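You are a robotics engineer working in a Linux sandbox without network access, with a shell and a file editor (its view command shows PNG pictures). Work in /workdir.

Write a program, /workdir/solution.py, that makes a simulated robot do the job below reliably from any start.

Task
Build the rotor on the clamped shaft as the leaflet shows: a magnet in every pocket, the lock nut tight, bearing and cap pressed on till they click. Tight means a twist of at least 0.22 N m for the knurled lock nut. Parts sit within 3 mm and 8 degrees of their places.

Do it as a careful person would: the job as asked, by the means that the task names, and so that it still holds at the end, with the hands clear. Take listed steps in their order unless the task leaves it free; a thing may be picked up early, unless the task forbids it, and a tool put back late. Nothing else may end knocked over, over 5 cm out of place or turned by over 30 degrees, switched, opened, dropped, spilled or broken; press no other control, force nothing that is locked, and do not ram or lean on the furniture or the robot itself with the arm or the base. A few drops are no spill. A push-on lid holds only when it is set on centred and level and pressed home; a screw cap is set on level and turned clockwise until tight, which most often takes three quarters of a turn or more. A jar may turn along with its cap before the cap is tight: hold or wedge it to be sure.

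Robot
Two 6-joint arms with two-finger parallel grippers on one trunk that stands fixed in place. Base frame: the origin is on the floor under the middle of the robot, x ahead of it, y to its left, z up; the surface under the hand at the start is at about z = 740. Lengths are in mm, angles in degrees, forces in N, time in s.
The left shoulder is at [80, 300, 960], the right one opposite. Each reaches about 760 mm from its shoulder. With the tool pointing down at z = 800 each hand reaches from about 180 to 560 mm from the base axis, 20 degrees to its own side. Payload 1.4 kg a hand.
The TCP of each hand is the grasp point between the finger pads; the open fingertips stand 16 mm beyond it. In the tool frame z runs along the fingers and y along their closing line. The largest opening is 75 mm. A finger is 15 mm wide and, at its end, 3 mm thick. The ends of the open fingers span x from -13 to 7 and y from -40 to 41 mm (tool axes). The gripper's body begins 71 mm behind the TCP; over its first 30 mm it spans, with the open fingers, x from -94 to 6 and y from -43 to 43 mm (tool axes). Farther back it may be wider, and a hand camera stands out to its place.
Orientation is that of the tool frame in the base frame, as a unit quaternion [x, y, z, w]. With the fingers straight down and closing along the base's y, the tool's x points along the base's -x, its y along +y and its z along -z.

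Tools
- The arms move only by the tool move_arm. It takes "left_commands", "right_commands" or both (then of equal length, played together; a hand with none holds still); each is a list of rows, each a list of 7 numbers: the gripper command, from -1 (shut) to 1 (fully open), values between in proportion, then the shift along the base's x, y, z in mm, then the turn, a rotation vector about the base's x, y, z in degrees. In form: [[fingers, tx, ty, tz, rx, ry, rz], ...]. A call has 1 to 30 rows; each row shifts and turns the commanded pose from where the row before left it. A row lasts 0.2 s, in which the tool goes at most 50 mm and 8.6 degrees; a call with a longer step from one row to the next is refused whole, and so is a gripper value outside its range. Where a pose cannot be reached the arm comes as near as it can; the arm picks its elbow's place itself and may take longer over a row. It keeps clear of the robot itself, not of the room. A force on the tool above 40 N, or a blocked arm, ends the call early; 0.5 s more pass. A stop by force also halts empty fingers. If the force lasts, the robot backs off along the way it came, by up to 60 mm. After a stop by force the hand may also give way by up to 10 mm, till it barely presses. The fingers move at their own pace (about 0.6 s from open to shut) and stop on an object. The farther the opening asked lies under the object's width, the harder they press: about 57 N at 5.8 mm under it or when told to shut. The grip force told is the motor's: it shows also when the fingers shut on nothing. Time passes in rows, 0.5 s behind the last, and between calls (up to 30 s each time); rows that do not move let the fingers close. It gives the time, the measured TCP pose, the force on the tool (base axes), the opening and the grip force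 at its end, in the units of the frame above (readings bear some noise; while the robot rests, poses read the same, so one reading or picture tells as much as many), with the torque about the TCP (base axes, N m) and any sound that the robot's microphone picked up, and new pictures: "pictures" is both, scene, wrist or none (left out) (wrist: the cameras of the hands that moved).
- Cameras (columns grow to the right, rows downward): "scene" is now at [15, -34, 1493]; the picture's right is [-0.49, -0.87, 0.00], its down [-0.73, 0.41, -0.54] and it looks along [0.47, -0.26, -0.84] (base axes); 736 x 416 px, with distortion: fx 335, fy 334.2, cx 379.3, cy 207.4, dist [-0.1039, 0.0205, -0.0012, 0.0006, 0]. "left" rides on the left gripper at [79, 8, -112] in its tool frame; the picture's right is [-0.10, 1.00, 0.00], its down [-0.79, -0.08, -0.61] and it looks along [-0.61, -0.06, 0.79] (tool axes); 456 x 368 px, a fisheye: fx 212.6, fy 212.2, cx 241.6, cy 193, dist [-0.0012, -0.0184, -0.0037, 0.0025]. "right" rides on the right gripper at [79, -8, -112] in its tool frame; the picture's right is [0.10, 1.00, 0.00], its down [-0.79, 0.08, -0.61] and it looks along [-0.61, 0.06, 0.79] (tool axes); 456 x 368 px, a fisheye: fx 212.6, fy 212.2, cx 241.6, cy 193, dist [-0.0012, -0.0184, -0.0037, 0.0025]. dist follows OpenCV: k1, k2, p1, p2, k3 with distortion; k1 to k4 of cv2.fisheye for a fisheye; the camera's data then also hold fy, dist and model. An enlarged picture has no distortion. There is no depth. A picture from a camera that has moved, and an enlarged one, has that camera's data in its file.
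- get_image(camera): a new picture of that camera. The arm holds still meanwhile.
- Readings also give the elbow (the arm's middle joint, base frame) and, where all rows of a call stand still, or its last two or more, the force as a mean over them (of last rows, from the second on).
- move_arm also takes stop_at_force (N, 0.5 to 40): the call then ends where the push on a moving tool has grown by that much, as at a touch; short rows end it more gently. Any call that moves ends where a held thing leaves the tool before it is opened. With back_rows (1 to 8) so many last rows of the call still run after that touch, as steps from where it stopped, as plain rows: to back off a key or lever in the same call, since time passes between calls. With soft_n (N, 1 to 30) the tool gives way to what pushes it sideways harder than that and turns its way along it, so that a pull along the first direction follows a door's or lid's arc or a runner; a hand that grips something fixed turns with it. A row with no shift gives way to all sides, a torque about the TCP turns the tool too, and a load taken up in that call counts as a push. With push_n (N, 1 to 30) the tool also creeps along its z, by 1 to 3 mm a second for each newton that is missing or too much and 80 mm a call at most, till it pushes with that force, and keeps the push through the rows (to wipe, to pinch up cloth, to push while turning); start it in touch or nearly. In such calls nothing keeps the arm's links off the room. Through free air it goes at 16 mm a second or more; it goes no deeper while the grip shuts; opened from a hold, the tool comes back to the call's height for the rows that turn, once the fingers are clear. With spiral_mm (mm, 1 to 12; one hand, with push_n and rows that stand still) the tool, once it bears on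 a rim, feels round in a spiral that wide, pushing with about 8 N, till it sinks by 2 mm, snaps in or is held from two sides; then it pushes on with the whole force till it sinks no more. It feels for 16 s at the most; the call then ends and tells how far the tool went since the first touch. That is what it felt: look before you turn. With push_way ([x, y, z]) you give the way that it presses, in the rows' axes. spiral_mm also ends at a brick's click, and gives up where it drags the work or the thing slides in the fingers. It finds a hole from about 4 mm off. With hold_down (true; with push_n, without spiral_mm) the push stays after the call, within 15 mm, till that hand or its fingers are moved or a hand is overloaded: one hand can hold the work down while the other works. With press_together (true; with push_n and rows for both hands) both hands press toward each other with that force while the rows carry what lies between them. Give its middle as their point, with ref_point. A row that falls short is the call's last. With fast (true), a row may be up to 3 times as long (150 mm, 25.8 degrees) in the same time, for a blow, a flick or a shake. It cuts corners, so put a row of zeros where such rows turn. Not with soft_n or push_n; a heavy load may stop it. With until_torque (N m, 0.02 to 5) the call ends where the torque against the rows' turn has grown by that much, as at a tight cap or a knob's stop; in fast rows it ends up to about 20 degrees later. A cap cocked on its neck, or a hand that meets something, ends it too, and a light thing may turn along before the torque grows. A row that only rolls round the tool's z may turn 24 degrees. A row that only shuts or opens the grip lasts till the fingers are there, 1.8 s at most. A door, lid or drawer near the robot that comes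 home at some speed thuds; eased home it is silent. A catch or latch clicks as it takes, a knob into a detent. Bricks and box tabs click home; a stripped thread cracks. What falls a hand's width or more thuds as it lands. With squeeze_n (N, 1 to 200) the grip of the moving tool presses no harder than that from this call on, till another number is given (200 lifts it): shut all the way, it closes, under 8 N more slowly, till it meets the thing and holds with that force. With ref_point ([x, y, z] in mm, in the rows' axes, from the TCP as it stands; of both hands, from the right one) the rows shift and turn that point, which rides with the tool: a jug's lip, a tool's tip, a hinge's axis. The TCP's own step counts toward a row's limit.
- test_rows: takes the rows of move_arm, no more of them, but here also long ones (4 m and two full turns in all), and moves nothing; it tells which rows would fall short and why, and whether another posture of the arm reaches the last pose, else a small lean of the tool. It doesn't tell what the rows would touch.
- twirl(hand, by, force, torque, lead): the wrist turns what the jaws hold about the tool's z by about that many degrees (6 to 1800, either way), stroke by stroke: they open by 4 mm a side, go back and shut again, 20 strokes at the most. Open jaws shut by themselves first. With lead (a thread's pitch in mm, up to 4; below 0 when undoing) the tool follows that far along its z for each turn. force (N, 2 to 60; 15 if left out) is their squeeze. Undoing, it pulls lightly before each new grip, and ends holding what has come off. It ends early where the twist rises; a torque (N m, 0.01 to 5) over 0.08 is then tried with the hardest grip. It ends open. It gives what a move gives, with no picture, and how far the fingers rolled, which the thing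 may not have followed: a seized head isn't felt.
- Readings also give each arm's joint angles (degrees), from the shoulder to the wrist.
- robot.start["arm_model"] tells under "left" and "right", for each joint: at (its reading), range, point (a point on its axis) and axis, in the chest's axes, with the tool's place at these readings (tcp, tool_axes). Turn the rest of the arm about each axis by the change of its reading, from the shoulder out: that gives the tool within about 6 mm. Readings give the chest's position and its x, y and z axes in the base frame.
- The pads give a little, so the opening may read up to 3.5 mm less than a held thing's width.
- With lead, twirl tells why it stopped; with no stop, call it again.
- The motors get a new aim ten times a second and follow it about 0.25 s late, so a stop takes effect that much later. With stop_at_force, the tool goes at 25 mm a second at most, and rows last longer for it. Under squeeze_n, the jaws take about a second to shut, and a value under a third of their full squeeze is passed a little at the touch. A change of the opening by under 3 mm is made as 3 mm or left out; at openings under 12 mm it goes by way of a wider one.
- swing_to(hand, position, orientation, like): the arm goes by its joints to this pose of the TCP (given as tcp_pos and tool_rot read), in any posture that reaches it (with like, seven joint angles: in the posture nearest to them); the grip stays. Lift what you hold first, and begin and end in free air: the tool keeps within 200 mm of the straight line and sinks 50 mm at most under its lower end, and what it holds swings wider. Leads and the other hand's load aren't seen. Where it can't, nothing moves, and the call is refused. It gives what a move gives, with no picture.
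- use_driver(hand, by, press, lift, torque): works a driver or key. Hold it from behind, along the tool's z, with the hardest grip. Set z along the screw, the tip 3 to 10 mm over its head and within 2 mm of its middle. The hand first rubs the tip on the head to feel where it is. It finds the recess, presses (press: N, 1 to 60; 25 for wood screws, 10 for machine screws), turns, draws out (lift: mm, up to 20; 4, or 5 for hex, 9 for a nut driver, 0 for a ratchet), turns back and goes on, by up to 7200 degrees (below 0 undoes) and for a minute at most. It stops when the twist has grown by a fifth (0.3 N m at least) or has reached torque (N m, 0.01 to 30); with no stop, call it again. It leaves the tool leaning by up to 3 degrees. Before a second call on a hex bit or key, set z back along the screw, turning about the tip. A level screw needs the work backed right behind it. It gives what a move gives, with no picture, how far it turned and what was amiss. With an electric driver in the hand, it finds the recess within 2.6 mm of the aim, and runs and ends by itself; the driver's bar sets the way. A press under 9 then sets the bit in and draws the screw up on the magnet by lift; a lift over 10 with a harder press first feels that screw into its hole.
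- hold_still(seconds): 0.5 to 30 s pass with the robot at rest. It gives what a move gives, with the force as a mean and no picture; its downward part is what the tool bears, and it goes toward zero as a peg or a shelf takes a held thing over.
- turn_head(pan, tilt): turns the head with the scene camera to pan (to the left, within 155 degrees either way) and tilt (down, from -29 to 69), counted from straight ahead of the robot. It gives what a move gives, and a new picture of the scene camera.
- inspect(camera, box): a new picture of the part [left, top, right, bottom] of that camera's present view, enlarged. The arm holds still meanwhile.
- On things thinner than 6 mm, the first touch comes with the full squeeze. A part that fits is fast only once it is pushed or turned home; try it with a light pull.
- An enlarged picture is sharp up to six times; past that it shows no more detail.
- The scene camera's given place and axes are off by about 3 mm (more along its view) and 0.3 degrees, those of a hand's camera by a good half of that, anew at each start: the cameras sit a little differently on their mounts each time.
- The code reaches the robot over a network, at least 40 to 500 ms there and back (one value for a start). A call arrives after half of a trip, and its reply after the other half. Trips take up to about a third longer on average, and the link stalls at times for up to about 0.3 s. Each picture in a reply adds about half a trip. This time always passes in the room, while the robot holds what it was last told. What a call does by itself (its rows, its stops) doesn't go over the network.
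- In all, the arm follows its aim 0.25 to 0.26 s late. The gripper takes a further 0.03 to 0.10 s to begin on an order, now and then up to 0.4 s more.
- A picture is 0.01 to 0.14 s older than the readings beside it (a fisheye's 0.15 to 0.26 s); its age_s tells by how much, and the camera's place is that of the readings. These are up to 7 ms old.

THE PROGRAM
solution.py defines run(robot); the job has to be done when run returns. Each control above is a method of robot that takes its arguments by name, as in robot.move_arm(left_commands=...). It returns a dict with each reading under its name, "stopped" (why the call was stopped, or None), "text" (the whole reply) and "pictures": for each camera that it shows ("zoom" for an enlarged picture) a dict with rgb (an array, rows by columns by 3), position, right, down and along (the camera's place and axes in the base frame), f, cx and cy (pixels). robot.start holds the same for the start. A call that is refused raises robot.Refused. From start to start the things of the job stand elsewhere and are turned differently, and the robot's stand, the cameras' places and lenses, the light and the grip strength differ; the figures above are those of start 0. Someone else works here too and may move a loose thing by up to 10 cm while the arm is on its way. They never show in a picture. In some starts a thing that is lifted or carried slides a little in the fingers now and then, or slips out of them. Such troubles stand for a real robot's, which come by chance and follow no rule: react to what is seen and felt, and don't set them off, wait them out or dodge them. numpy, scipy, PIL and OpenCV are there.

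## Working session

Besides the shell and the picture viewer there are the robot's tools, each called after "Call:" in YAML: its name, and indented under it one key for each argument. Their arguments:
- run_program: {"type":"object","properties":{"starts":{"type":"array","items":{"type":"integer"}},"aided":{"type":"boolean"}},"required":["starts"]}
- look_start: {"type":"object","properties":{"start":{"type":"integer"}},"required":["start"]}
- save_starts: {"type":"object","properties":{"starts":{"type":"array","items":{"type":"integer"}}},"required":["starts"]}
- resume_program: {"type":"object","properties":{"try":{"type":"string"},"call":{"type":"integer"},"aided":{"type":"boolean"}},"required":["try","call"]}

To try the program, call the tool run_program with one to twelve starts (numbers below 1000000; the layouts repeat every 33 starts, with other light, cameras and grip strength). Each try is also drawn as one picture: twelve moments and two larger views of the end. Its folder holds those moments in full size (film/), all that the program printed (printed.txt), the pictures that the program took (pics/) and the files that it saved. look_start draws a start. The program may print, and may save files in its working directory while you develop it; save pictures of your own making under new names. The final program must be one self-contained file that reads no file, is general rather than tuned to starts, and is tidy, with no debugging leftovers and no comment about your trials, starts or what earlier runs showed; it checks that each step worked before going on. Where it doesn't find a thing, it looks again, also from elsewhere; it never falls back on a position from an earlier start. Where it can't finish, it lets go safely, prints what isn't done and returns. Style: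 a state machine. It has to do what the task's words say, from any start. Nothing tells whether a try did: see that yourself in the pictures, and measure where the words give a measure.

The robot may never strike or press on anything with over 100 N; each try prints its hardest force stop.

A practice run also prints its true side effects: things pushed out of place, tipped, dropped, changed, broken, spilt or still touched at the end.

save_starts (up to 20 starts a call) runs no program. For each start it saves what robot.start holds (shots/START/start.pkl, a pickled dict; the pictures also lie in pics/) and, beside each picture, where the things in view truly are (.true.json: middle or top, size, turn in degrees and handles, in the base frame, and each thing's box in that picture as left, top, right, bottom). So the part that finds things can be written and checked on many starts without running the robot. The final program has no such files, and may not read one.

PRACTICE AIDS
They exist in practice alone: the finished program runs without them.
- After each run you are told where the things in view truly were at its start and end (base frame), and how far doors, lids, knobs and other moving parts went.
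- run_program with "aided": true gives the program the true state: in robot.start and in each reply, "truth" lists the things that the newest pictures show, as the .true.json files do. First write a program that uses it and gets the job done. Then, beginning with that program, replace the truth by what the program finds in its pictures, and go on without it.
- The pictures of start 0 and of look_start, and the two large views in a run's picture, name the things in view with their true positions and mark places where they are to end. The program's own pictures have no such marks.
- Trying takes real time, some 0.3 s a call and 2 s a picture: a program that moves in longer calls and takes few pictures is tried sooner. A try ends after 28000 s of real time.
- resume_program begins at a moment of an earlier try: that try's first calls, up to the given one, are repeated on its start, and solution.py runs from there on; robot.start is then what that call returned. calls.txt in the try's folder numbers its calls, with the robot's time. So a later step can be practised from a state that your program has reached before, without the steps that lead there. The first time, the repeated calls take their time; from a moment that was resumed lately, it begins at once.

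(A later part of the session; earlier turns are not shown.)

```bash
cd /workdir; cat src/p7_job.py; cat solution.py; cat dev/run.py
```

```text
# ------------------------------------------------------------------- the job


class Job:
    """A state machine: each state is a method that returns the next state, or None at the end."""

    def __init__(self, robot):
        self.robot = robot
        self.arms = [Arm(robot, 1), Arm(robot, -1)]
        self.head = Head(robot)
        self.todo = leaflet_order()
        self.bench = self.arm = self.move = self.held = None
        self.arranged = False
        self.setbacks = 0

    @property
    def kind(self):
        return self.move.thing.kind

    @property
    def plate(self):
        return self.bench.plate

    # ---- moving between places

    def come_over(self, arm, tool):
        """Brings the hand to a pose by way of the free air over it."""
        if self.arm is not arm:
            self.clear_view()
        self.arm = arm
        column = arm.column(tool)[::-1]
        arm.move(*arm.route(arm.pose(), column[0]), *column, tool, speed=200.0)

    def withdraw(self):
        self.arm.move(*[pose for pose in self.arm.column(self.arm.pose()) if pose is not None], speed=120.0)

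    def clear_view(self):
        if self.arm is not None:
            self.arm.sag[:] = 0
            self.arm.travel(self.arm.parking())
        self.arm = None

    def part_pose(self):
        """Where the held part is."""
        return self.arm.pose() @ self.held

    def tool_for(self, pose):
        return pose @ inv(self.held)

    # ---- states: finding things

    def start(self):
        for arm in self.arms:
            arm.swing(arm.parking())
        self.head.aim()
        self.head.survey()
        plate = self.head.find_plate()
        self.bench = Bench(self.head, plate.pose)
        self.take_stock()
        for arm in self.arms:
            self.arm = arm
            arm.calibrate(self.plate)
            self.clear_view()
        return self.choose

    def take_stock(self):
        things = []
        for kind in (CORE, DISC, BEARING, CAP, NUT):
            wanted, matches = sum(place.kind is kind for place in self.todo), []
            for score, pose in self.head.scan(kind, wanted + 3):
                taken = [self.plate] + [thing.pose for thing in things]
                if min(np.hypot(*(pos(pose) - pos(other))[:2]) for other in taken) < 32 or len(matches) == wanted:
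                    continue
                match = find_part(self.head.close_up(pos(pose), kind.radius + 25), kind, pose, 6, rise=0.5)
                note("stock", kind.name, score, match.share, match.pose)
                if match.share > 0.6:
                    matches.append(Thing(kind, match.pose))
            things += matches
        tray = self.head.find_tray()
        things += [Thing(MAGNET, pose) for pose in self.head.find_magnets(tray)]
        self.bench.fixtures = [[*apply(tray, slot)[:2], 38, TABLE + 14] for slot in TRAY_SLOTS]
        self.bench.things = things

    def step(self, state):
        try:
            return state()
        except Setback as setback:
            note("SETBACK", setback)
            self.setbacks += 1
            return self.recover if self.setbacks < 3 else None

    def recover(self):
        """Clears the hand and looks the bench over again."""
        if self.arm is not None:
            self.withdraw()
            self.arm.set_jaws(75)
            self.held = None
        self.clear_view()
        self.head.survey()
        self.take_stock()
        return self.choose

    # ---- states: choosing and picking

    def planner(self, kind):
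        return Planner(self.bench, self.arms, kind)

    def due(self):
        """The places that may be filled next."""
        return [place for place in self.todo if (place.kind, place.stack) == (self.todo[0].kind, self.todo[0].stack)]

    def choose(self):
        """Picks the next move. Parts that need a stop on the bench get it early, while the rotor is still low."""
        if not self.todo:
            return self.finish
        moves = []
        if not self.arranged:
            moves = [move for kind in (CORE, NUT, BEARING, CAP, DISC)
                     for move in self.planner(kind).moves(self.todo) if move.relay]
            self.arranged = not moves
        moves = moves or [move for move in self.planner(self.todo[0].kind).moves(self.todo)
                          if move.place in self.due()]
        self.move = move = min(moves, key=lambda move: move.cost)
        note("plan", self.kind.name, move.cost, move.arm.name, move.grip, move.thing.pose, move.place.pocket, move.relay)
        if not np.isfinite(move.cost):
            raise Setback("no way to reach the " + self.kind.name)
        return self.pick

    def pick(self):
        arm, thing, grip, kind = self.move.arm, self.move.thing, self.move.grip, self.kind
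        if arm.jaws != kind.opening:
            arm.set_jaws(kind.opening)
        arm.sag[:] = 0
        self.come_over(arm, raised(thing.pose @ grip, HOVER))
        for height, reach in ((14, 18), (0, 6)):
            shot = arm.look_at(apply(thing.pose, [0, 0, kind.height / 2]), kind.radius + reach)
            match = find_part(shot, kind, thing.pose, reach)
            note("see", kind.name, match.share, match.pose, shot=shot, kind=kind, match=match)
            if match.share < 0.55:
                raise Setback("the %s is not where it was" % kind.name)
            thing.pose = match.pose
            arm.descend(thing.pose @ grip, (26, 14) if height else (6, 0))
        self.held = inv(arm.pose()) @ thing.pose
        arm.set_jaws(0)
        note("grip", arm.width, inv(arm.pose()) @ thing.pose @ grip)
        if abs(arm.width + 1 - 2 * kind.radius) > 3:
            raise Setback("the grip on the %s missed" % kind.name)
        self.bench.things.remove(thing)
        arm.lift(30)
        self.withdraw()
        return self.carry

    def carry(self):
        """Checks the grip that was really got, and settles where the part goes with it."""
        move, kind, bench = self.move, self.kind, self.bench
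        self.measure_held()
        move.tries += 1
        if not move.relay and move.tries <= 4:
            options = [(bench.placing_cost(self.arm, place, rot_z(turn) @ inv(self.held))
                        + 4 * (place is not move.place), place, turn)
                       for place in self.due() for turn in range(0, 360, kind.symmetry)]
            cost, place, turn = min(options, key=lambda option: option[0])
            note("carry", cost, place.pocket, turn)
            if np.isfinite(cost):
                move.place, move.turn = place, rot_z(turn)
                return {MAGNET: self.insert_magnet, NUT: self.start_nut, BEARING: self.press_on,
                        CAP: self.press_on}.get(kind, self.slide_on)
        return self.put_down

    def measure_held(self):
        arm, kind = self.arm, self.kind
        shot = arm.look_at(apply(self.part_pose(), [0, 0, kind.height / 2]), kind.radius + 13)
        guess = shot.tool @ self.held
        edges = held_edges(kind, shot.eye(guess))
        _, pose = search(shot, edges, guess, 6 * shot.scale(pos(guess)), 2.5)[0]
        match = refit(shot, kind, pose, [3, 3, 3, 2, 4, 2], guess, edges)
        note("held", match.share, inv(guess) @ match.pose, shot=shot, edges=edges, match=match)
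        if match.share < 0.5:
            raise Setback("the %s is not in the hand" % kind.name)
        self.held = inv(shot.tool) @ match.pose

    def let_go(self, opening):
        arm = self.arm
        arm.sag[:] = 0
        arm.move(arm.pose())
        arm.set_jaws(opening)
        self.held = None

    def put_down(self):
        """Stands the part on the bench, for the other hand or for another grip."""
        arm, kind = self.arm, self.kind
        tool = self.tool_for(self.planner(kind).stop_for(arm, inv(self.held), self.move.place))
        self.come_over(arm, raised(tool, HOVER))
        arm.descend(tool, (24, 12, 5))
        arm.move(raised(tool, -5), speed=15.0)
        pose = self.part_pose()
        note("down", pose)
        self.let_go(kind.opening)
        arm.move(raised(arm.pose(), 30), speed=40.0)
        self.withdraw()
        self.move.thing.pose = upright([*pose[:2, 3], TABLE], yaw_of(pose))
        self.move.thing.relays += 1
        self.bench.things.append(self.move.thing)
        return self.choose

    # ---- states: building

    def height(self):
        """The height of the held part's underside over the bench."""
        return self.part_pose()[2, 3] - self.plate[2, 3]

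    def sight_plate(self):
        """The plate's pose as the working arm sees it from where it is."""
        shot = self.arm.look_at(apply(self.plate, [0, 0, 10]), 85)
        edges = plate_edges(None)
        _, pose = search(shot, edges, self.plate, 6 * shot.scale(pos(self.plate)), 1.5)[0]
        match = fit(shot, edges, pose, [3, 3, 2, 0.3, 0.3, 1], (5, 4, 3, 2, 2), self.plate)
        note("plate", match.share, inv(self.plate) @ match.pose, shot=shot, edges=edges, match=match)
        return upright(pos(match.pose), yaw_of(match.pose)) if match.share > 0.35 else self.plate

    def slide_on(self):
        """Lowers a disc or a core over the shaft."""
        arm, kind, seat = self.arm, self.kind, self.move.place.stack
        turn = self.move.turn
        tool = self.tool_for(self.plate @ turn)
        self.come_over(arm, raised(tool, TIP + 14))
        arm.descend(tool, (TIP + 12,))
        base = self.sight_plate()
        tool = self.tool_for(base @ turn)
        arm.descend(tool, (TIP + 6, 130, 118, 110))
        note("over", inv(base @ turn) @ self.part_pose())
        arm.move(raised(tool, 92), speed=20.0)
        note("entered", inv(base @ turn) @ self.part_pose())
        if self.height() > 104.0:
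            raise Setback("stuck")
        lowest = TIP - 74 / -tool[2, 2] - kind.grip - 7.5
        if seat < 92:
            arm.move(raised(tool, lowest - 3 if lowest > seat + 3 else seat - 8), speed=25.0)
        note("low", inv(base @ turn) @ self.part_pose())
        self.let_go(kind.opening)
        self.withdraw()
        self.bench.stack = seat + kind.height
        self.todo.remove(self.move.place)
        return self.choose

    def sight_core(self):
        """The top core's pose as the working arm sees it from where it is."""
        guess = self.plate @ shift(z=self.bench.stack - CORE.height)
        shot = self.arm.look_at(apply(guess, [0, 0, CORE.height]), 36)
        edges = core_edges(None)
        _, pose = search(shot, edges, guess, 6 * shot.scale(pos(guess)), 2.0)[0]
        match = fit(shot, edges, pose, [3, 3, 1.5, 0.5, 0.5, 2], (8, 5, 3, 2, 2), guess)
        note("core", match.share, inv(guess) @ match.pose, shot=shot, edges=edges, match=match)
        return match

    def insert_magnet(self):
        """Tips a corner of the magnet into the pocket, pushes it into the pocket's corner and rights it."""
        arm = self.arm
        place, turn = self.move.place, self.move.turn
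        goal = self.bench.seat_of(place) @ turn
        self.come_over(arm, self.tool_for(raised(goal, 22)))
        arm.descend(self.tool_for(goal), (18,))
        pocket = self.sight_core().pose @ rot_z(60 * place.pocket) @ shift(POCKET_RADIUS, 0, CORE.height)

        def tool(*entry):
            return self.tool_for(pocket @ tilted_entry(*entry) @ turn)

        arm.descend(tool(), (12, 7, 3))
        note("over", inv(pocket @ tilted_entry() @ turn) @ self.part_pose())
        arm.move(tool(0, 6.5, -6), tool(7, 13, -7), speed=15.0)
        arm.move(tool(7, 13, -8, 0.5), tool(6, 12, -10, 0), tool(2.5, 9, -16, 0), speed=15.0)
        note("in", inv(pocket @ turn) @ self.part_pose())
        if apply(inv(pocket), pos(self.part_pose()))[2] > -6:
            raise Setback("magnet stuck")
        self.let_go(27)
        arm.move(raised(arm.pose(), 25), speed=40.0)
        self.sight_core()
        self.withdraw()
        self.todo.remove(place)
        return self.choose

    def start_nut(self):
        return None

    def press_on(self):
        return None

    def finish(self):
        self.clear_view()


def held_edges(kind, eye):
    if kind is MAGNET:
        edges = box_outline([2.5, 9, 13], eye)
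        return edges[(edges[:, 2] < 13) | (np.abs(edges[:, 4]) > 0.9)]
    return kind.edges(eye)


def note(*items, **things):
    pass


import sys; sys.path.insert(0,'/workdir/dev')
from run import *
def ex(rep): return {k:str(v)[:200] for k,v in extra(rep).items() if not k.startswith('stopped in')} or ''
def run(robot):
    robot,job,state,note=setup(robot,'034_start14/432')
    a=job.arm; base=raised(job.base,-1.5); r=a.radial(pos(base)); C=upright(pos(base))
    try:
        for kind,top in ((BEARING,SEAT),(CAP,TIP)):
            drive(robot,job,job.choose,note,lambda j,s:s.__name__=='press_on')
            a=job.arm; turn=job.move.turn
            tool=job.tool_for(job.plate@turn); job.come_over(a,raised(tool,TIP+14)); a.descend(tool,(TIP+12,))
            job.measure_held(); base=job.sight_plate(); tool=job.tool_for(base@turn)
            a.descend(tool,(TIP+8,top+4,top+2)); note('over',inv(base@turn)@job.part_pose())
            for h in (top-4,top-10):
                a.move(raised(tool,h),speed=15); note('h',h,inv(base@turn)@job.part_pose(),a.force,ex(a.reply))
            for n in (8,14,20,26,30):
                rep=a.send([a.row()]*12,push_n=n,push_way=[0,0,-1]); note('push',n,inv(base@turn)@job.part_pose(),a.force,a.width,ex(rep))
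                if n==8: print(rep['text'][-400:])
            rep=a.send([a.row()]*2); note('after',inv(base@turn)@job.part_pose(),a.force,ex(rep))
            a.command=a.reading; a.set_jaws(kind.opening); note('open',inv(base@turn)@job.part_pose(),a.force); a.sag[:]=0; a.lift(30); note('up',inv(base@turn)@job.part_pose())
            note('look',shot=a.look_at(apply(base,[0,0,125]),30)); job.withdraw(); job.todo.pop(0)
        job.clear_view(); hsnap(job.head,'head0',pos(base)+120*UP,40)
    except Exception: print(traceback.format_exc()[-300:])
import sys,os,io,traceback,time; sys.path.insert(0,'/workdir/dev')
import core
from dbg import *
class Rec2(Rec):
    def __init__(s,robot,n=0): super().__init__(robot); s.n0=n; s.f=open('log.txt','w')
    def __getattr__(s,n):
        f=Rec.__getattr__(s,n)
        def g(**kw):
            r=f(**kw); side='left' if 'left_commands' in kw or kw.get('hand')=='left' else 'right'
            if n not in('inspect','get_image','test_rows'):
                o={k:v for k,v in kw.items() if 'commands' not in k and k not in('position','like','orientation')}; R=np.array(kw.get(side+'_commands',[[0]*7]))
                s.f.write('%d t%.0f %s %s n%d g%.2f %s %s p%s F%s T%s w%.1f %s\n'%(s.n(),r['t'],n[:5],side[0],len(R),R[-1,0],R[:,1:].sum(0).round(1).tolist(),o or '',r[side+'_tcp_pos'],r[side+'_contact_force'],r[side+'_wrist_torque'],r[side+'_grip_width'],extra(r) or '')); s.f.flush()
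            return r
        return g
    def n(s): return s.n0+len(s.log)
def dump(job,state,robot):
    class P(pickle.Pickler):
        def persistent_id(s,o):
            if o is robot: return ('robot',)
            if isinstance(o,Kind): return ('kind',[k for k,v in vars(core).items() if v is o][0])
            if isinstance(o,Shot) or isinstance(o,np.ndarray) and o.size>1e5:
                key=BIG.get(id(o))
                if key is None:
                    key=BIG[id(o)]=(os.path.abspath('big%d.npz'%len(BIG)),o)
                    if isinstance(o,Shot): np.savez_compressed(key[0],rgb=o.rgb,k=[o.f,o.cx,o.cy],pose=o.pose)
                    else: np.savez_compressed(key[0],a=o)
                return ('big',key[0])
    os.makedirs('st',exist_ok=True)
    P(open('st/%d.pkl'%robot.n(),'wb')).dump((job,state.__name__))
BIG={}
def undump(path,robot):
    memo={}
    class U(pickle.Unpickler):
        def persistent_load(s,p):
            if p[0]=='robot': return robot
            if p[0]=='kind': return getattr(core,p[1])
            if p[1] not in memo:
                z=np.load(p[1]); memo[p[1]]=z['a'] if 'a' in z else Shot(dict(rgb=z['rgb'],f=z['k'][0],cx=z['k'][1],cy=z['k'][2]),z['pose'])
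            return memo[p[1]]
    job,name=U(open(path,'rb')).load(); return job,getattr(job,name)
def fmt(x):
    if isinstance(x,np.ndarray) and x.shape==(4,4): return pp(x)
    if isinstance(x,(float,np.floating)): return '%.2f'%x
    return str(x)
def setup(robot,resume=None):
    n=int(resume.split('/')[-1]) if resume else 0
    robot=Rec2(robot,n); LOG=open('notes.txt','w'); os.makedirs('sh',exist_ok=True)
    def note(*items,shot=None,edges=None,match=None,kind=None):
        LOG.write('%d '%robot.n()+' '.join(map(fmt,items))+'\n'); LOG.flush()
        if shot is not None:
            name='sh/%04d_%s'%(robot.n(),items[0]); im=shot.rgb
            if match is not None:
                if edges is None: edges=kind.edges(shot.eye(match.pose))
                im=draw(shot,edges,match.pose,match.hits if match.hits is not None and len(match.hits)==len(edges) else None)
            cv2.imwrite(name+'.jpg',im[...,::-1],[1,90])
            pickle.dump((cv2.imencode('.png',shot.rgb)[1],shot.f,shot.cx,shot.cy,shot.pose,getattr(shot,'tool',None),None if match is None else match.pose,[fmt(i) for i in items]),open(name+'.pk','wb'))
    core.note=note
    if resume: job,state=undump('/workdir/runs/%s/st/%s.pkl'%tuple(resume.split('/')),robot)
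    else: job=core.Job(robot); state=job.start
    return robot,job,state,note
def loadshot(path):
    png,f,cx,cy,pose,tool,P,items=pickle.load(open(path,'rb')); s=Shot(dict(rgb=cv2.imdecode(png,1),f=f,cx=cx,cy=cy),pose); s.tool=tool; return s,P,items
def drive(robot,job,state,note,until=None):
    while state is not None:
        dump(job,state,robot); note('==',state.__name__,len(job.todo))
        if until and until(job,state): break
        state=job.step(state) if hasattr(job,'step') else state()
    robot.save(); return state
```

```bash
cd /workdir; cat src/p6_bench.py src/p3_parts.py
```

```text
# ------------------------------------------------------------------ planning
# A grip table holds a cost for each arm, lean and facing; it is infinite where that grip cannot be had.

LEANS = np.arange(-10, 56, 5)
FACINGS = np.arange(0, 360, 10)
HOVER = 40.0
RELAY_COST = 5.0
FLANGE, SHOULDER, THREAD, SEAT, TIP = 44.0, 104.5, 121.5, 132.5, 141.5
SHAFT_STEPS = [(23.8, 22), (14, FLANGE), (9, SHOULDER), (6, THREAD), (5, SEAT), (3, TIP)]


def grip_pose(kind, facing, lean):
    """The tool's pose in the frame of a part that it grips near its fingertips."""
    corner = 6.5 * (abs(np.sin(np.radians(lean))) + np.cos(np.radians(lean)))
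    return tool_pose([0, 0, kind.grip + corner], facing, lean) @ shift(z=-10)


@lru_cache
def hand_points(opening, side):
    """Points on the fingers, the gripper's body, the wrist and the camera, in the tool frame."""
    points = []
    for z in (16, 10, 4, -2, -8, -15, -22, -30, -40, -50, -60, -75, -95):
        rear = np.interp(z, [-48, -36, -20, 0, 16], [-90, -62, -42, -21, -5])
        thick = np.interp(z, [-70, -40, -15, 0, 16], [28, 17, 8, 4, 3])
        points += [[x, way * (opening / 2 + out), z] for x in np.linspace(rear, 6.5, 2 + int((6.5 - rear) / 12))
                   for out in (0, thick) for way in (1, -1)]
    points += [[x, y, -71] for x in np.linspace(-94, 6, 9) for y in np.linspace(-43, 43, 9)]
    points += [[x, y, z] for x in (-94, -44, 6) for y in (-48, 0, 48) for z in (-110, -170, -240)]
    points += [[x, 0, -114] for x in range(15, 70, 12)]
    points += [[83 + x, 8 * side + y, -118 + z] for x, z in ((-18, 0), (0, 18), (18, 0)) for y in (-14, 0, 14)]
    return np.array(points, float)


def gap_between(points, cylinders):
    """The least gap between points and upright cylinders; it is told up to 30 mm."""
    cylinders = cylinders[cylinders[:, 3] > points[:, 2].min() - 30]
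    points = points[points[:, 2] < cylinders[:, 3].max(initial=0) + 30]
    aside = np.hypot(points[:, :1] - cylinders[:, 0], points[:, 1:2] - cylinders[:, 1]) - cylinders[:, 2]
    return np.maximum(aside, points[:, 2:] - cylinders[:, 3]).min(initial=30.0)


def tilted_entry(x=0.0, y=6.5, z=0.0, tilt=1.0):
    """A magnet in its pocket's frame, tipped away from the shaft and sideways, its lowest corner at x, y, z."""
    return shift(x, y, z) @ rot_y(12 * tilt) @ rot_x(-6.5 * tilt) @ shift(-2.5, -9)


class Thing:
    def __init__(self, kind, pose):
        self.kind, self.pose, self.relays = kind, pose, 0


class Place:
    """Where a part is to go: its kind, the height of the stack before it, and a magnet's pocket."""

    def __init__(self, kind, stack, pocket=None):
        self.kind, self.stack, self.pocket = kind, stack, pocket


class Move:
    """A thing's way to its place, or to a spot on the bench from where another grip takes it on."""

    def __init__(self, cost, arm, grip, thing, place, relay):
        self.cost, self.arm, self.grip, self.thing, self.place, self.relay = cost, arm, grip, thing, place, relay
        self.turn, self.tries = None, 0


class Bench:
    """What stands on the bench, as upright cylinders, and the leaflet as a wall that leans back."""

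    def __init__(self, head, plate):
        self.head, self.plate = head, plate
        self.things, self.fixtures = [], []
        self.stack = FLANGE
        view = head.view
        x, y = np.meshgrid(np.arange(view.width), np.arange(view.height))
        corner, right, down = (view.on_level(pixel, TABLE) for pixel in ([0, 0], [1, 0], [0, 1]))
        front = [(point - pos(plate)) @ plate[:3, 0] for point in (corner, right, down)]
        wall = head.beyond & (front[0] + x * (front[1] - front[0]) + y * (front[2] - front[0]) < -100)
        self.wall = (cv2.distanceTransform((~wall).astype(np.uint8), cv2.DIST_L2, 3)
                     - cv2.distanceTransform(wall.astype(np.uint8), cv2.DIST_L2, 3))

    def rotor(self, stack):
        """Rows of x, y, radius and top."""
        steps = SHAFT_STEPS + [(CORE.radius, stack)] * (stack > FLANGE)
        return np.array([[*pos(self.plate)[:2], radius, TABLE + top] for radius, top in steps])

    def cylinders(self, stack, without=None):
        rows = [[*apply(self.plate, [x, y, 0])[:2], 38, TABLE + 13] for x in (-22, 22) for y in (-30, 30)]
        rows += [[*thing.pose[:2, 3], thing.kind.radius, thing.pose[2, 3] + thing.kind.height]
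                 for thing in self.things if thing is not without]
        return np.vstack([self.rotor(stack), rows + self.fixtures])

    def clearance(self, points, cylinders):
        """The least gap of the hand's points; the fingertips may come close to the bench's top."""
        view = self.head.view
        at = view.pixels(np.c_[points[:, :2], np.full(len(points), TABLE)]).astype(int)
        wall = self.wall[np.clip(at[:, 1], 0, view.height - 1), np.clip(at[:, 0], 0, view.width - 1)]
        trunk = np.maximum(points[:, 0] - 150, points[:, 2] - 900)
        return min(gap_between(points, cylinders), (wall + 0.15 * (points[:, 2] - TABLE)).min(), trunk.min(),
                   points[24:, 2].min() - TABLE + 3)

    def in_sight(self, eye, kind, pose, stack):
        """Whether the rotor leaves the view of a part free."""
        rim = apply(pose, ring(0.8 * kind.radius, kind.height, ANY, 0, 6)[:, :3])
        return gap_between(np.linspace(np.tile(eye, (6, 1)), rim, 24).reshape(-1, 3), self.rotor(stack)) > 0

    def awkwardness(self, arm, tools, opening=None, cylinders=None, least=3.0):
        """The cost of a row of tool poses. The last is the highest, and the hand must be able to come down to it."""
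        if arm.margin(tools[-1]) < 2:
            return np.inf
        margin, above = min(map(arm.margin, tools)), arm.column(tools[-1], 50.0)
        if margin < 2 or any(tool is None for tool in above):
            return np.inf
        cost = (max(0, 15 - margin) / 5) ** 2
        if cylinders is None:
            return cost
        gap = min(self.clearance(apply(tool, hand_points(opening, arm.side)), cylinders) for tool in tools + above)
        return cost + max(0, 4 * least + 5 - gap) / 3 if gap >= least else np.inf

    def resting_cost(self, arm, kind, pose, grip, stack, thing=None):
        """The cost of taking a part from the bench, or of standing it there."""
        tools = [pose @ grip, raised(pose @ grip, HOVER)]
        cost = self.awkwardness(arm, tools, kind.opening, self.cylinders(stack, thing))
        if np.isfinite(cost) and not self.in_sight(pos(tools[1] @ arm.mount), kind, pose, stack):
            cost += 8
        return cost

    def seat_of(self, place):
        """A magnet's pose over its pocket, or any other part's pose on the stack."""
        if place.kind is MAGNET:
            return self.plate @ rot_z(60 * place.pocket) @ shift(POCKET_RADIUS, 0, place.stack)
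        return self.plate @ shift(z=place.stack)

    def placing_cost(self, arm, place, grip):
        """The cost of bringing a part to its place; grip is the tool's pose in that place's frame."""
        seat = self.seat_of(place)
        if place.kind is MAGNET:
            tools = [seat @ station @ grip for station in (shift(z=-12), tilted_entry(), shift(z=22))]
            return self.awkwardness(arm, tools, 18, self.rotor(place.stack), -1.0)
        turns = (30, -30, 0) if place.kind is NUT else (0,)
        tools = [seat @ rot_z(turn) @ grip for turn in turns]
        return self.awkwardness(arm, tools + [raised(tools[-1], TIP + 14 - place.stack)])

    def free_spots(self, arms, count):
        """Places on the bare bench that are well clear and easy for the arms to reach."""
        room = cv2.distanceTransform((~self.head.covered).astype(np.uint8), cv2.DIST_L2, 3)
        cylinders, scored = self.cylinders(TIP), []
        for x in range(250, 620, 12):
            for y in range(-500, 560, 12):
                column, row = self.head.view.pixels([x, y, TABLE])[0].astype(int)
                gaps = np.hypot(cylinders[:, 0] - x, cylinders[:, 1] - y) - cylinders[:, 2]
                clear = min(room[row, column], gaps.min())
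                reach = [np.hypot(*([x, y] - shoulder(arm.side)[:2])) for arm in arms]
                if clear > 36:
                    strain = sum(max(r - 450, 340 - r, 0) for r in reach)
                    scored.append((min(clear, 65) + 0.4 * min(gaps[0], 140) - 0.5 * strain, upright([x, y, TABLE])))
        return [pose for _, pose in strongest(scored, 60)[:count]]


class Planner:
    """Pairs the things of a kind with their places, and picks arms and grips."""

    def __init__(self, bench, arms, kind):
        self.bench, self.arms, self.kind = bench, arms, kind
        self.tables = {}

    def table(self, key, cost, facings=FACINGS):
        if key not in self.tables:
            costs = np.full((len(self.arms), len(LEANS), len(FACINGS)), np.inf)
            for index in np.ndindex(costs.shape):
                arm, lean, facing = self.arms[index[0]], LEANS[index[1]], FACINGS[index[2]]
                if facing in facings:
                    costs[index] = cost(arm, grip_pose(self.kind, facing, lean))
            self.tables[key] = costs
        return self.tables[key]

    @property
    def facings(self):
        """A magnet is gripped by its narrow edges only."""
        return (0, 180) if self.kind is MAGNET else FACINGS

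    def resting(self, pose, stack, thing=None):
        costs = self.table((pose.tobytes(), stack), lambda arm, grip: self.bench.resting_cost(
            arm, self.kind, pose, grip, stack, thing), self.facings if thing else FACINGS)
        return costs + (((LEANS - 10) / 30) ** 2)[:, None]

    def placing(self, place):
        costs = self.table(place, lambda arm, grip: self.bench.placing_cost(arm, place, grip), self.facings)
        return costs + (((LEANS - 10) / 15) ** 2 + 6 * (LEANS > 35))[:, None]

    def join(self, start, goal):
        """The cheapest grip that serves two tables: cost, arm and grip."""
        costs = start + np.min([np.roll(goal, turn // 10, axis=2) for turn in range(0, 360, self.kind.symmetry)], 0)
        arm, lean, facing = np.unravel_index(costs.argmin(), costs.shape)
        return costs.min(), self.arms[arm], grip_pose(self.kind, FACINGS[facing], LEANS[lean])

    def spots(self):
        if "spots" not in self.tables:
            self.tables["spots"] = [spot for arms in ([self.arms], [[arm] for arm in self.arms]) for some in arms
                                    for spot in self.bench.free_spots(some, len(some))]
        return self.tables["spots"]

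    def stops(self, place):
        """Poses on the bench from which a part can be taken on to its place: (cost from there, pose, grip table)."""
        if ("stops", place) not in self.tables:
            stops = self.tables["stops", place] = []
            for spot in self.spots():
                for yaw in range(0, self.kind.symmetry, 10):
                    there, later = (np.roll(self.resting(spot, stack), -yaw // 10, axis=2)
                                    for stack in (self.bench.stack, place.stack))
                    later = np.where(np.isin(FACINGS, self.facings), later, np.inf)
                    stops.append((min(self.join(later, self.placing(place))[0], 99.0), spot @ rot_z(yaw), there))
        return self.tables["stops", place]

    def stop_for(self, arm, grip, place):
        """The best pose on the bench for a part that is held with this grip."""
        options = [(onward + self.bench.resting_cost(arm, self.kind, pose @ rot_z(turn), grip, self.bench.stack),
                    pose @ rot_z(turn))
                   for onward, pose, _ in self.stops(place) for turn in range(0, 360, self.kind.symmetry)]
        cost, pose = min(options, key=lambda option: option[0], default=(np.inf, None))
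        if not np.isfinite(cost):
            raise Setback("there is no room to put the %s down" % self.kind.name)
        return pose

    def move_for(self, thing, place):
        moves = [Move(*self.join(self.resting(thing.pose, place.stack, thing), self.placing(place)),
                      thing, place, False)]
        toll = RELAY_COST * (1 + 2 * thing.relays)
        if moves[0].cost > toll + 2:
            for onward, _, there in self.stops(place):
                cost, arm, grip = self.join(self.resting(thing.pose, self.bench.stack, thing), there)
                moves.append(Move(cost + toll + (onward if onward < 99 else np.inf), arm, grip, thing, place, True))
        return min(moves, key=lambda move: move.cost)

    def moves(self, places):
        """The cheapest set of moves that fills the places."""
        things = [thing for thing in self.bench.things if thing.kind is self.kind]
        places = [place for place in places if place.kind is self.kind]
        moves = [[self.move_for(thing, place) for place in places] for thing in things]
        costs = np.reshape([min(move.cost, 99.0) for row in moves for move in row], (len(things), len(places)))
        return [moves[row][column] for row, column in zip(*linear_sum_assignment(costs))]


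def leaflet_order():
    """The places, in the order in which the leaflet fills them."""
    places, stack = [], FLANGE
    for kind in (DISC, CORE, CORE, DISC, NUT, BEARING, CAP):
        places.append(Place(kind, stack))
        stack = {NUT: THREAD, BEARING: SEAT}.get(kind, stack + kind.height)
        if kind is CORE:
            places += [Place(MAGNET, stack, pocket) for pocket in range(6)]
    return places


# --------------------------------------------------------------------- parts
# A part's frame has its origin in the middle of its underside and z up.

TABLE = 740.0
POCKET_RADIUS = 22.3
TRAY_SLOTS = np.array([[x, y, 0.0] for x in (-55, 0, 55) for y in (-69, -23, 23, 69)])


def outline(radius, low, high, eye, channel, sign, count=14):
    """The silhouette of an upright cylinder."""
    near = heading(eye)
    return np.vstack([ring(radius, high, channel, sign, count, (near + 95, near + 265)),
                      ring(radius, low, channel, sign, count, (near - 80, near + 80)),
                      flanks(radius, low + 1, high - 1, eye, channel, sign, max(1, int((high - low) / 4)))])


def box_outline(half, eye, low=0.0, channel=BRIGHT, spacing=2.0):
    """The silhouette of a box that stands on its underside, above the height low."""
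    half = np.array(half, float)
    seen = np.sign(eye - half * UP) * (np.abs(eye - half * UP) > half)
    edges = []
    for k, (i, j) in enumerate([(1, 2), (0, 2), (0, 1)]):
        for a, b in [(1, 1), (1, -1), (-1, 1), (-1, -1)]:
            if (seen[i] == a) != (seen[j] == b):
                out = a * np.eye(3)[i] + b * np.eye(3)[j]
                middle, reach = (out + UP) * half, half * np.eye(3)[k]
                edges.append(line(middle - reach, middle + reach, unit(out), channel, 1,
                                  int(2 * half[k] / spacing) + 1, 0.5 / half[k]))
    edges = np.vstack(edges)
    return edges[edges[:, 2] >= low - 1e-6]


def collar_edges(eye):
    return outline(23.8, 10, 22, eye, BRIGHT, 1, 10)


def plate_outline(eye):
    return np.vstack([rectangle(49.5, 59.5, 9, GREEN, 1, 8.0), collar_edges(eye)])


def plate_edges(eye):
    sockets = [placed(shift(41 * a, 51 * b), ring(2.1, 13, BRIGHT, 1, 12)) for a in (1, -1) for b in (1, -1)]
    return np.vstack(sockets + [rectangle(48.6, 58.6, 10, BRIGHT, 0, 8.0),
                                placed(shift(39), rectangle(4.5, 31.2, 10, BRIGHT, 0, 6.0))])


def pocket_edges(index):
    return placed(rot_z(60 * index) @ shift(POCKET_RADIUS), rectangle(2.8, 9.35, 26, BRIGHT, 1))


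def core_edges(eye):
    return np.vstack([pocket_edges(k) for k in range(6)])


def disc_edges(eye):
    return np.vstack([outline(28.5, 0.4, 4.6, eye, YELLOW, -1), ring(9.7, 5, ANY, 0, 16)])


def nut_edges(eye):
    edges = outline(15.6, 0, 12, eye, BRIGHT, 1)
    edges[edges[:, 2] == 12, 9:] = ANY, 0
    return np.vstack([edges, ring(6.55, 12, BRIGHT, 1, 16)])


def bearing_edges(eye):
    return np.vstack([ring(12.4, 8.5, RED, -1, 24), ring(7.35, 8.5, RED, 1, 16),
                      outline(15, 0.5, 8.5, eye, ANY, 0, 6)])


def cap_edges(eye):
    return np.vstack([outline(7.95, 0, 14.3, eye, GREEN, -1), ring(4, 15, GREEN, 1, 12)])


def magnet_edges(eye):
    return box_outline([2.5, 9, 13], eye, low=8)


def tray_edges(eye):
    return box_outline([67, 93.5, 7], eye, channel=GREEN, spacing=12.0)


class Kind:
    """A kind of part: its look and size, the height at which it usually rests, and how it is gripped.

    yaws are the turns that look different; a part may be put down turned by any multiple of symmetry.
    grip is the height of the fingertips over its underside.
    """

    def __init__(self, name, edges, radius, height, rest=0, yaws=(0,), grip=0, opening=75, symmetry=10):
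        self.name, self.edges, self.radius, self.height, self.rest = name, edges, radius, height, rest
        self.yaws, self.grip, self.opening, self.symmetry = yaws, grip, opening, symmetry


COLLAR = Kind("collar", collar_edges, 24, 22)
PLATE = Kind("plate", plate_outline, 75, 10, yaws=range(0, 180, 5))
TRAY = Kind("tray", tray_edges, 67, 14, yaws=range(0, 180, 4))
DISC = Kind("disc", disc_edges, 28.5, 5, rest=17, grip=-3, opening=68)
CORE = Kind("core", core_edges, 29, 26, yaws=range(0, 60, 6), grip=10, opening=68, symmetry=360)
MAGNET = Kind("magnet", magnet_edges, 9, 26, rest=6, yaws=range(0, 180, 12), grip=14.5, opening=30, symmetry=180)
NUT = Kind("nut", nut_edges, 15.7, 12, grip=2.5, opening=44)
BEARING = Kind("bearing", bearing_edges, 15, 9, grip=1.5, opening=42)
CAP = Kind("cap", cap_edges, 8, 15, grip=4, opening=28)


def candidates(shot, kind, poses, reach, blur, count=1):
    """The best places for a part within reach (mm) of any of the poses, as (score, pose)."""
    scale = shot.scale(pos(poses[0]))
    found = []
    for pose in poses:
        found += search(shot, kind.edges(shot.eye(pose)), pose, np.multiply(reach, scale), blur, count,
                        kind.radius * scale)
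    return strongest(found, 1.6 * kind.radius)[:count]


def strongest(found, apart):
    kept = []
    for score, pose in sorted(found, key=lambda item: -item[0]):
        if all(np.linalg.norm(pos(pose) - pos(other)) > apart for _, other in kept):
            kept.append((score, pose))
    return kept


def find_plate(shot, guess, reach, yaws, sigma):
    """Fits the shaft's plate: first its outline, then its bolts and label."""
    best = None
    for _, pose in candidates(shot, PLATE, [guess @ rot_z(yaw) for yaw in yaws], reach, 3.0):
        rough = fit(shot, plate_outline(shot.eye(pose)), pose, sigma, (14, 10, 7, 5, 3)).pose
        for start in [rough @ shift(z=z) @ rot_z(turn) for turn in (0, 180) for z in (0, -2, 2)]:
            match = fit(shot, plate_edges(None), start, sigma, (5, 4, 3, 2, 2))
            if best is None or match.share > best.share:
                best = match
    return best


def refit(shot, kind, pose, sigma, prior=None, edges=None):
    """Fits a part that is known to a few pixels. A round part keeps its yaw."""
    sigma = [*sigma[:5], sigma[5] if len(kind.yaws) > 1 else 1e-3]
    edges = kind.edges(shot.eye(pose)) if edges is None else edges
    return fit(shot, edges, pose, sigma, (10, 7, 5, 3, 2, 2), prior, 0.55 if kind is NUT else 0.2)


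def turned_to_mark(shot, core):
    """The core's pose, turned by sixths so that its x points along the red mark."""
    turns = [core @ rot_z(60 * k) for k in range(6)]
    return max(turns, key=lambda pose: shot.sample(apply(pose, [[x, 0, 26] for x in (11, 13, 15)]))[:, RED].sum())


def darkness(shot, magnet):
    """How much darker a magnet's place shows than what lies around it."""
    inner = shot.sample(apply(magnet, [[0, y, z] for y in (-6, 0, 6) for z in (14, 18, 22)]))[:, BRIGHT]
    return np.median(shot.sample(apply(magnet, ring(20, 14, ANY, 0)[:, :3]))[:, BRIGHT]) - np.percentile(inner, 80)


def find_part(shot, kind, guess, reach, rise=3.0):
    """Finds a part that rests within reach of guess, level or tilted over the board's edge."""
    turns = (-8, 0, 8) if kind is MAGNET else kind.yaws
    level = upright(pos(guess), yaw_of(guess))
    _, pose = candidates(shot, kind, [level @ rot_z(turn) for turn in turns], reach, 2.5)[0]
    match = refit(shot, kind, pose, [5, 5, rise, 0.5, 0.5, 5])
    if kind not in (DISC, MAGNET):
        tilted = refit(shot, kind, match.pose, [5, 5, rise, 5, 5, 5])
        if tilt_of(tilted.pose) > 3.5 and tilted.share >= match.share:
            match = tilted
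    if kind is CORE:
        match.pose = turned_to_mark(shot, match.pose)
    return match
```

```bash
cd /workdir; cat src/p2_vision.py src/p4_head.py
```

```text
# -------------------------------------------------------------------- vision
# A model is an array of edge points, one a row: position, tangent, outward
# direction, the colour channel that shows the edge, and the sign of that
# channel's change going outward (0 for either).

BRIGHT, GREEN, RED, YELLOW, ANY = range(5)


def line(a, b, out, channel, sign, count=8, trim=0.1):
    a, b = np.array(a, float), np.array(b, float)
    points = a + np.linspace(trim, 1 - trim, count)[:, None] * (b - a)
    return np.c_[points, np.tile(np.r_[unit(b - a), out, channel, sign], (count, 1))]


def ring(radius, z, channel, sign, count=36, arc=(0.0, 360.0)):
    angle = np.radians(arc[0] + (np.arange(count) + 0.5) / count * (arc[1] - arc[0]))
    c, s, o = np.cos(angle), np.sin(angle), np.zeros(count)
    return np.c_[radius * c, radius * s, o + z, -s, c, o, c, s, o, o + channel, o + sign]


def rectangle(half_x, half_y, z, channel, sign, spacing=3.0):
    sides = []
    for k, (a, b) in enumerate([(half_x, half_y), (half_y, half_x)] * 2):
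        edge = line([a, -b, z], [a, b, z], [1, 0, 0], channel, sign, max(2, round(2 * b / spacing)), min(0.3, 1 / b))
        sides.append(placed(rot_z(90 * k), edge))
    return np.vstack(sides)


def flanks(radius, low, high, eye, channel=ANY, sign=0, count=8):
    """The two lines that bound an upright cylinder as seen from eye."""
    half = np.degrees(np.arccos(min(radius / (np.hypot(eye[0], eye[1]) + 1e-9), 1.0)))
    edge = line([radius, 0, low], [radius, 0, high], [1, 0, 0], channel, sign, count, 0.0)
    return np.vstack([placed(rot_z(heading(eye) + way * half), edge) for way in (1, -1)])


def placed(pose, edges):
    turn = pose[:3, :3].T
    return np.c_[edges[:, :3] @ turn + pose[:3, 3], edges[:, 3:6] @ turn, edges[:, 6:9] @ turn, edges[:, 9:]]


def camera_pose(picture):
    u, _, v = np.linalg.svd(np.array([picture["right"], picture["down"], picture["along"]], float).T)
    return make_pose(u @ v, picture["position"])


def lens_pixels(picture, points):
    """Where points, given in the camera's frame, show in a picture of any of the lens models."""
    points = np.atleast_2d(points)
    x, y = points[:, 0] / np.maximum(points[:, 2], 1e-3), points[:, 1] / np.maximum(points[:, 2], 1e-3)
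    r = np.hypot(x, y) + 1e-12
    if picture.get("model") == "fisheye":
        angle = np.arctan(r)
        scale = angle * (1 + sum(k * angle ** (2 * i + 2) for i, k in enumerate(picture["dist"]))) / r
    elif "dist" in picture:
        scale = 1 + picture["dist"][0] * r ** 2 + picture["dist"][1] * r ** 4
    else:
        scale = 1.0
    return np.c_[picture["f"] * x * scale + picture["cx"], picture["f"] * y * scale + picture["cy"]]


class Shot:
    """An undistorted picture, with the pose of its camera."""

    def __init__(self, picture, pose):
        self.rgb, self.f, self.cx, self.cy = picture["rgb"], picture["f"], picture["cx"], picture["cy"]
        self.pose = pose
        self.height, self.width = self.rgb.shape[:2]
        smooth = cv2.GaussianBlur(self.rgb.astype(np.float32), (0, 0), 0.7)
        r, g, b = np.log(smooth + 12).transpose(2, 0, 1)
        self.channels = np.stack([np.log(smooth.mean(2) + 25), 2.5 * (g - 0.7 * r - 0.3 * b),
                                  1.5 * (r - g), 0.6 * (r + g) - 1.2 * b], -1)
        self._slopes = {}

    def eye(self, frame):
        """The camera's place in the given frame."""
        return apply(inv(frame), pos(self.pose))

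    def pixels(self, points):
        local = (np.atleast_2d(points) - self.pose[:3, 3]) @ self.pose[:3, :3]
        return self.f * local[:, :2] / local[:, 2:] + [self.cx, self.cy]

    def ray(self, pixel):
        return unit(self.pose[:3, :3] @ [(pixel[0] - self.cx) / self.f, (pixel[1] - self.cy) / self.f, 1.0])

    def on_level(self, pixel, z):
        ray = self.ray(pixel)
        return pos(self.pose) + ray * (z - self.pose[2, 3]) / ray[2]

    def scale(self, point):
        """Pixels a millimetre at that point."""
        return self.f / apply(inv(self.pose), point)[2]

    def inside(self, pixels, margin=2):
        return ((pixels > margin) & (pixels < [self.width - 1 - margin, self.height - 1 - margin])).all(1)

    def sample(self, points):
        at = self.pixels(points).astype(np.float32)[None]
        return cv2.remap(self.channels, at[..., 0], at[..., 1], cv2.INTER_LINEAR, borderMode=cv2.BORDER_REPLICATE)[0]

    def project(self, edges):
        """Pixels and outward normals of edge points."""
        at = self.pixels(edges[:, :3])
        along = self.pixels(edges[:, :3] + 0.05 * edges[:, 3:6]) - at
        out = self.pixels(edges[:, :3] + 0.05 * edges[:, 6:9]) - at
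        normal = np.c_[along[:, 1], -along[:, 0]] / (np.linalg.norm(along, axis=1)[:, None] + 1e-12)
        return at, normal * np.where((normal * out).sum(1) < 0, -1, 1)[:, None]

    def slopes(self, blur):
        if blur not in self._slopes:
            soft = cv2.GaussianBlur(self.channels, (0, 0), blur)
            dx, dy = cv2.Sobel(soft, -1, 1, 0) * blur / 8, cv2.Sobel(soft, -1, 0, 1) * blur / 8
            size = np.hypot(dx, dy) + 0.05
            self._slopes[blur] = (dx / size).transpose(2, 0, 1).copy(), (dy / size).transpose(2, 0, 1).copy()
        return self._slopes[blur]

    def votes(self, edges, reach, blur):
        """How well the edges match at each shift within reach (pixels): scores, x shifts, y shifts."""
        dx, dy = self.slopes(blur)
        stride = max(1, int(blur / 1.2))
        offsets = [np.arange(-int(r / stride), int(r / stride) + 1) * stride for r in np.broadcast_to(reach, 2)]
        score = np.zeros((len(offsets[1]), len(offsets[0])), np.float32)
        at, normals = self.project(edges)
        for (x, y), (nx, ny), (channel, sign) in zip(np.round(at).astype(int), normals.tolist(),
                                                     edges[:, 9:].astype(int).tolist()):
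            i0, i1 = np.searchsorted(offsets[0], [-x, self.width - x])
            j0, j1 = np.searchsorted(offsets[1], [-y, self.height - y])
            if i1 > i0 and j1 > j0:
                part = (BRIGHT if channel == ANY else channel,
                        slice(y + offsets[1][j0], y + offsets[1][j1 - 1] + 1, stride),
                        slice(x + offsets[0][i0], x + offsets[0][i1 - 1] + 1, stride))
                match = dx[part] * nx + dy[part] * ny
                score[j0:j1, i0:i1] += match * sign if sign else np.abs(match) - 0.2
        return score / len(edges), offsets[0], offsets[1]

    def probe(self, edges, reach, floor=0.02):
        """The picture's edge nearest to each model point along its normal: pixels, normals, weights."""
        at, normal = self.project(edges)
        offsets = np.arange(-reach - 1, reach + 1.01, 0.5)
        across = np.c_[-normal[:, 1], normal[:, 0]]
        profile = 0
        for aside in (-1.2, 0.0, 1.2):
            xy = (at[:, None] + offsets[None, :, None] * normal[:, None] + aside * across[:, None]).astype(np.float32)
            profile = profile + cv2.remap(self.channels, xy[..., 0], xy[..., 1], cv2.INTER_LINEAR,
                                          borderMode=cv2.BORDER_REPLICATE) / 3
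        slopes, offsets = (profile[:, 4:] - profile[:, :-4]) / 2, offsets[2:-2]
        rows, channel, sign = np.arange(len(at)), edges[:, 9].astype(int), edges[:, 10:]
        slope = slopes[rows, :, np.minimum(channel, YELLOW)]
        slope = np.where(sign == 0, np.abs(slope), slope * sign)
        slope = np.where((channel == ANY)[:, None], np.linalg.norm(slopes[..., :2], axis=2), slope)
        middle = slope[:, 1:-1]
        peaks = (middle >= slope[:, :-2]) & (middle > slope[:, 2:]) & (middle > floor)
        merit = peaks * middle * np.exp(-0.5 * (offsets[1:-1] / (0.7 * reach)) ** 2)
        best = merit.argmax(1) + 1
        a, b, c = slope[rows, best - 1], slope[rows, best], slope[rows, best + 1]
        offset = offsets[best] + 0.5 * np.clip(0.5 * (a - c) / np.minimum(a - 2 * b + c, -1e-9), -1, 1)
        weight = peaks.any(1) * self.inside(at) * np.minimum(b / (3 * floor), 1)
        return at + offset[:, None] * normal, normal, weight


class Match:
    """A fitted pose, the share of the model's points that lie on edges, and the spread of the six unknowns."""

    def __init__(self, pose, share, spread, hits=None):
        self.pose, self.share, self.spread, self.hits = pose, share, spread, hits


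def fit(shot, edges, pose, sigma, reaches=(6, 4, 3, 2, 2), prior=None, slack=0.15):
    """Fits a model's pose to a shot.

    sigma is how far the pose may be from prior, along and about its own axes; slack is how rough the edges are.
    """
    near = max(1.3, slack * shot.scale(pos(pose)))
    prior = pose if prior is None else prior
    stiffness = np.diag(1 / np.asarray(sigma, float) ** 2)
    state = step_between(np.eye(4), inv(prior) @ pose)

    def pose_at(x):
        return prior @ nudge(np.eye(4), x)

    for reach in reaches:
        found, normal, trust = shot.probe(placed(pose_at(state), edges), max(reach, math.ceil(near)))

        def misses(x):
            return ((shot.pixels(apply(pose_at(x), edges[:, :3])) - found) * normal).sum(1)

        miss = misses(state)
        jacobian = np.stack([(misses(state + 1e-3 * e) - miss) / 1e-3 for e in np.eye(6)], 1)
        change = np.zeros(6)
        for _ in range(6):
            weight = trust / (1 + ((miss + jacobian @ change) / max(0.55 * near, 0.3 * reach)) ** 2) ** 2
            normal_matrix = (jacobian * weight[:, None]).T @ jacobian + stiffness
            change = -np.linalg.solve(normal_matrix, jacobian.T @ (weight * miss) + stiffness @ state)
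        state = state + change
        hits = (trust > 0) & (np.abs(miss + jacobian @ change) < near)
    return Match(pose_at(state), hits.mean(), np.sqrt(np.diag(np.linalg.inv(normal_matrix))), hits)


def search(shot, edges, pose, reach, blur=2.0, count=1, apart=20):
    """Slides the model over the shot, level with pose. Gives the best places as (score, pose)."""
    score, xs, ys = shot.votes(placed(pose, edges), reach, blur)
    middle = apply(pose, edges[:, :3].mean(0))
    found = []
    for _ in range(count):
        j, i = np.unravel_index(score.argmax(), score.shape)
        moved = shot.on_level(shot.pixels(middle)[0] + [xs[i], ys[j]], middle[2])
        found.append((float(score[j, i]), shift(*(moved - middle)) @ pose))
        score[np.hypot(xs[None] - xs[i], ys[:, None] - ys[j]) < apart] = -1.0
    return found


# --------------------------------------------------------------- head camera


class Head:
    """The scene camera. Its enlarged pictures are redrawn as if it looked straight down."""

    def __init__(self, robot):
        self.robot = robot
        self.picture = self.view = self.covered = self.beyond = None

    def aim(self, pan=0.0, tilt=60.0):
        self.picture = self.robot.turn_head(pan=pan, tilt=tilt)["pictures"]["scene"]

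    def zoom(self, points):
        """An enlarged shot that takes in the given points."""
        height, width = self.picture["rgb"].shape[:2]
        at = lens_pixels(self.picture, apply(inv(camera_pose(self.picture)), points))
        low = np.clip(at.min(0), 0, [width - 12, height - 12])
        high = np.clip(at.max(0), low + 12, [width, height])
        picture = self.robot.inspect(camera="scene", box=[*map(float, low), *map(float, high)])["pictures"]["zoom"]
        return Shot(picture, camera_pose(picture))

    def close_up(self, point, radius):
        corners = [[x, y, z] for x in (-radius, radius) for y in (-radius, radius) for z in (-5, 5)]
        return self.zoom(np.asarray(point) + corners)

    def overview(self, xs=(130, 830), ys=(-780, 720), tiles=(3, 3)):
        """The bench from above, one pixel a millimetre."""
        eye = pos(camera_pose(self.picture))
        pose = make_pose([[0, -1, 0], [-1, 0, 0], [0, 0, -1]], eye)
        y, x = np.meshgrid(np.arange(ys[1], ys[0], -1.0), np.arange(xs[1], xs[0], -1.0))
        ground = np.stack([x, y, np.full_like(x, TABLE + 10)], -1)
        rgb = np.zeros((*x.shape, 3), np.uint8)
        for rows in np.array_split(np.arange(x.shape[0]), tiles[0]):
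            for columns in np.array_split(np.arange(x.shape[1]), tiles[1]):
                tile = np.s_[rows[0]:rows[-1] + 1, columns[0]:columns[-1] + 1]
                points = ground[tile].reshape(-1, 3)
                shot = self.zoom(points[::97])
                at = shot.pixels(points).reshape(len(rows), len(columns), 2).astype(np.float32)
                rgb[tile] = cv2.remap(shot.rgb, at[..., 0], at[..., 1], cv2.INTER_LINEAR,
                                      borderMode=cv2.BORDER_REPLICATE)
        return Shot({"rgb": rgb, "f": eye[2] - TABLE - 10, "cx": ys[1] - eye[1], "cy": xs[1] - eye[0]}, pose)

    def survey(self):
        """Takes a new overview, and marks what lies beyond the bench's free top: floor, trunk and leaflet."""
        self.view = self.overview()
        green = np.clip(100 * cv2.medianBlur(self.view.channels[..., GREEN], 5) + 50, 0, 255).astype(np.uint8)
        other = cv2.threshold(green, 0, 1, cv2.THRESH_BINARY_INV | cv2.THRESH_OTSU)[1]
        self.covered = cv2.morphologyEx(other, cv2.MORPH_OPEN, disk(3)) > 0
        other = cv2.morphologyEx(other, cv2.MORPH_CLOSE, disk(8))
        labels = cv2.connectedComponents(cv2.morphologyEx(other, cv2.MORPH_OPEN, disk(36)))[1]
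        rim = np.r_[labels[0], labels[:, 0], labels[:, -1]]
        self.beyond = np.isin(labels, rim[rim > 0])

    def is_beyond(self, point):
        x, y = self.view.pixels(point)[0].astype(int)
        return not self.view.inside(np.array([[x, y]]))[0] or bool(self.beyond[y, x])

    def scan(self, kind, count):
        """The likeliest places of a kind of part in the overview, as (score, pose)."""
        found = []
        for x in np.arange(220, 830, 175):
            for y in np.arange(-690, 700, 175):
                poses = [upright([x, y, TABLE + kind.rest], yaw) for yaw in kind.yaws]
                found += candidates(self.view, kind, poses, 90, 1.5, min(count, 8))
        found = [(score - 0.3 * self.is_beyond(pos(pose)), pose) for score, pose in found]
        return strongest(found, 1.6 * kind.radius)[:count]

    def find_tray(self):
        _, pose = self.scan(TRAY, 1)[0]
        return fit(self.view, tray_edges(self.view.eye(pose)), pose, [5, 5, 0.1, 0.1, 0.1, 5]).pose

    def find_magnets(self, tray):
        """The magnets that stand in the tray's channels."""
        magnets = []
        for half in (TRAY_SLOTS[TRAY_SLOTS[:, 1] < 0], TRAY_SLOTS[TRAY_SLOTS[:, 1] > 0]):
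            shot = self.zoom(apply(tray, np.vstack([half + [x, y, 20] for x in (-25, 25) for y in (-30, 30)])))
            for slot in half:
                guess = tray @ shift(*slot) @ shift(z=MAGNET.rest)
                score, pose = candidates(shot, MAGNET, [guess], 12, 1.5)[0]
                match = refit(shot, MAGNET, pose, [3, 3, 0.3, 0.3, 0.3, 1])

                if match.share > 0.5 and darkness(shot, match.pose) > 0.45:
                    magnets.append(match.pose)
        return magnets

    def find_plate(self):
        best = None
        for _, collar in self.scan(COLLAR, 3):
            match = find_plate(self.close_up(pos(collar), 95), collar, 8, PLATE.yaws, [5, 5, 0.3, 0.1, 0.1, 5])
            if best is None or match.share > best.share:
                best = match
        return best


def disk(radius):
    return cv2.getStructuringElement(cv2.MORPH_ELLIPSE, (2 * radius + 1, 2 * radius + 1))
```

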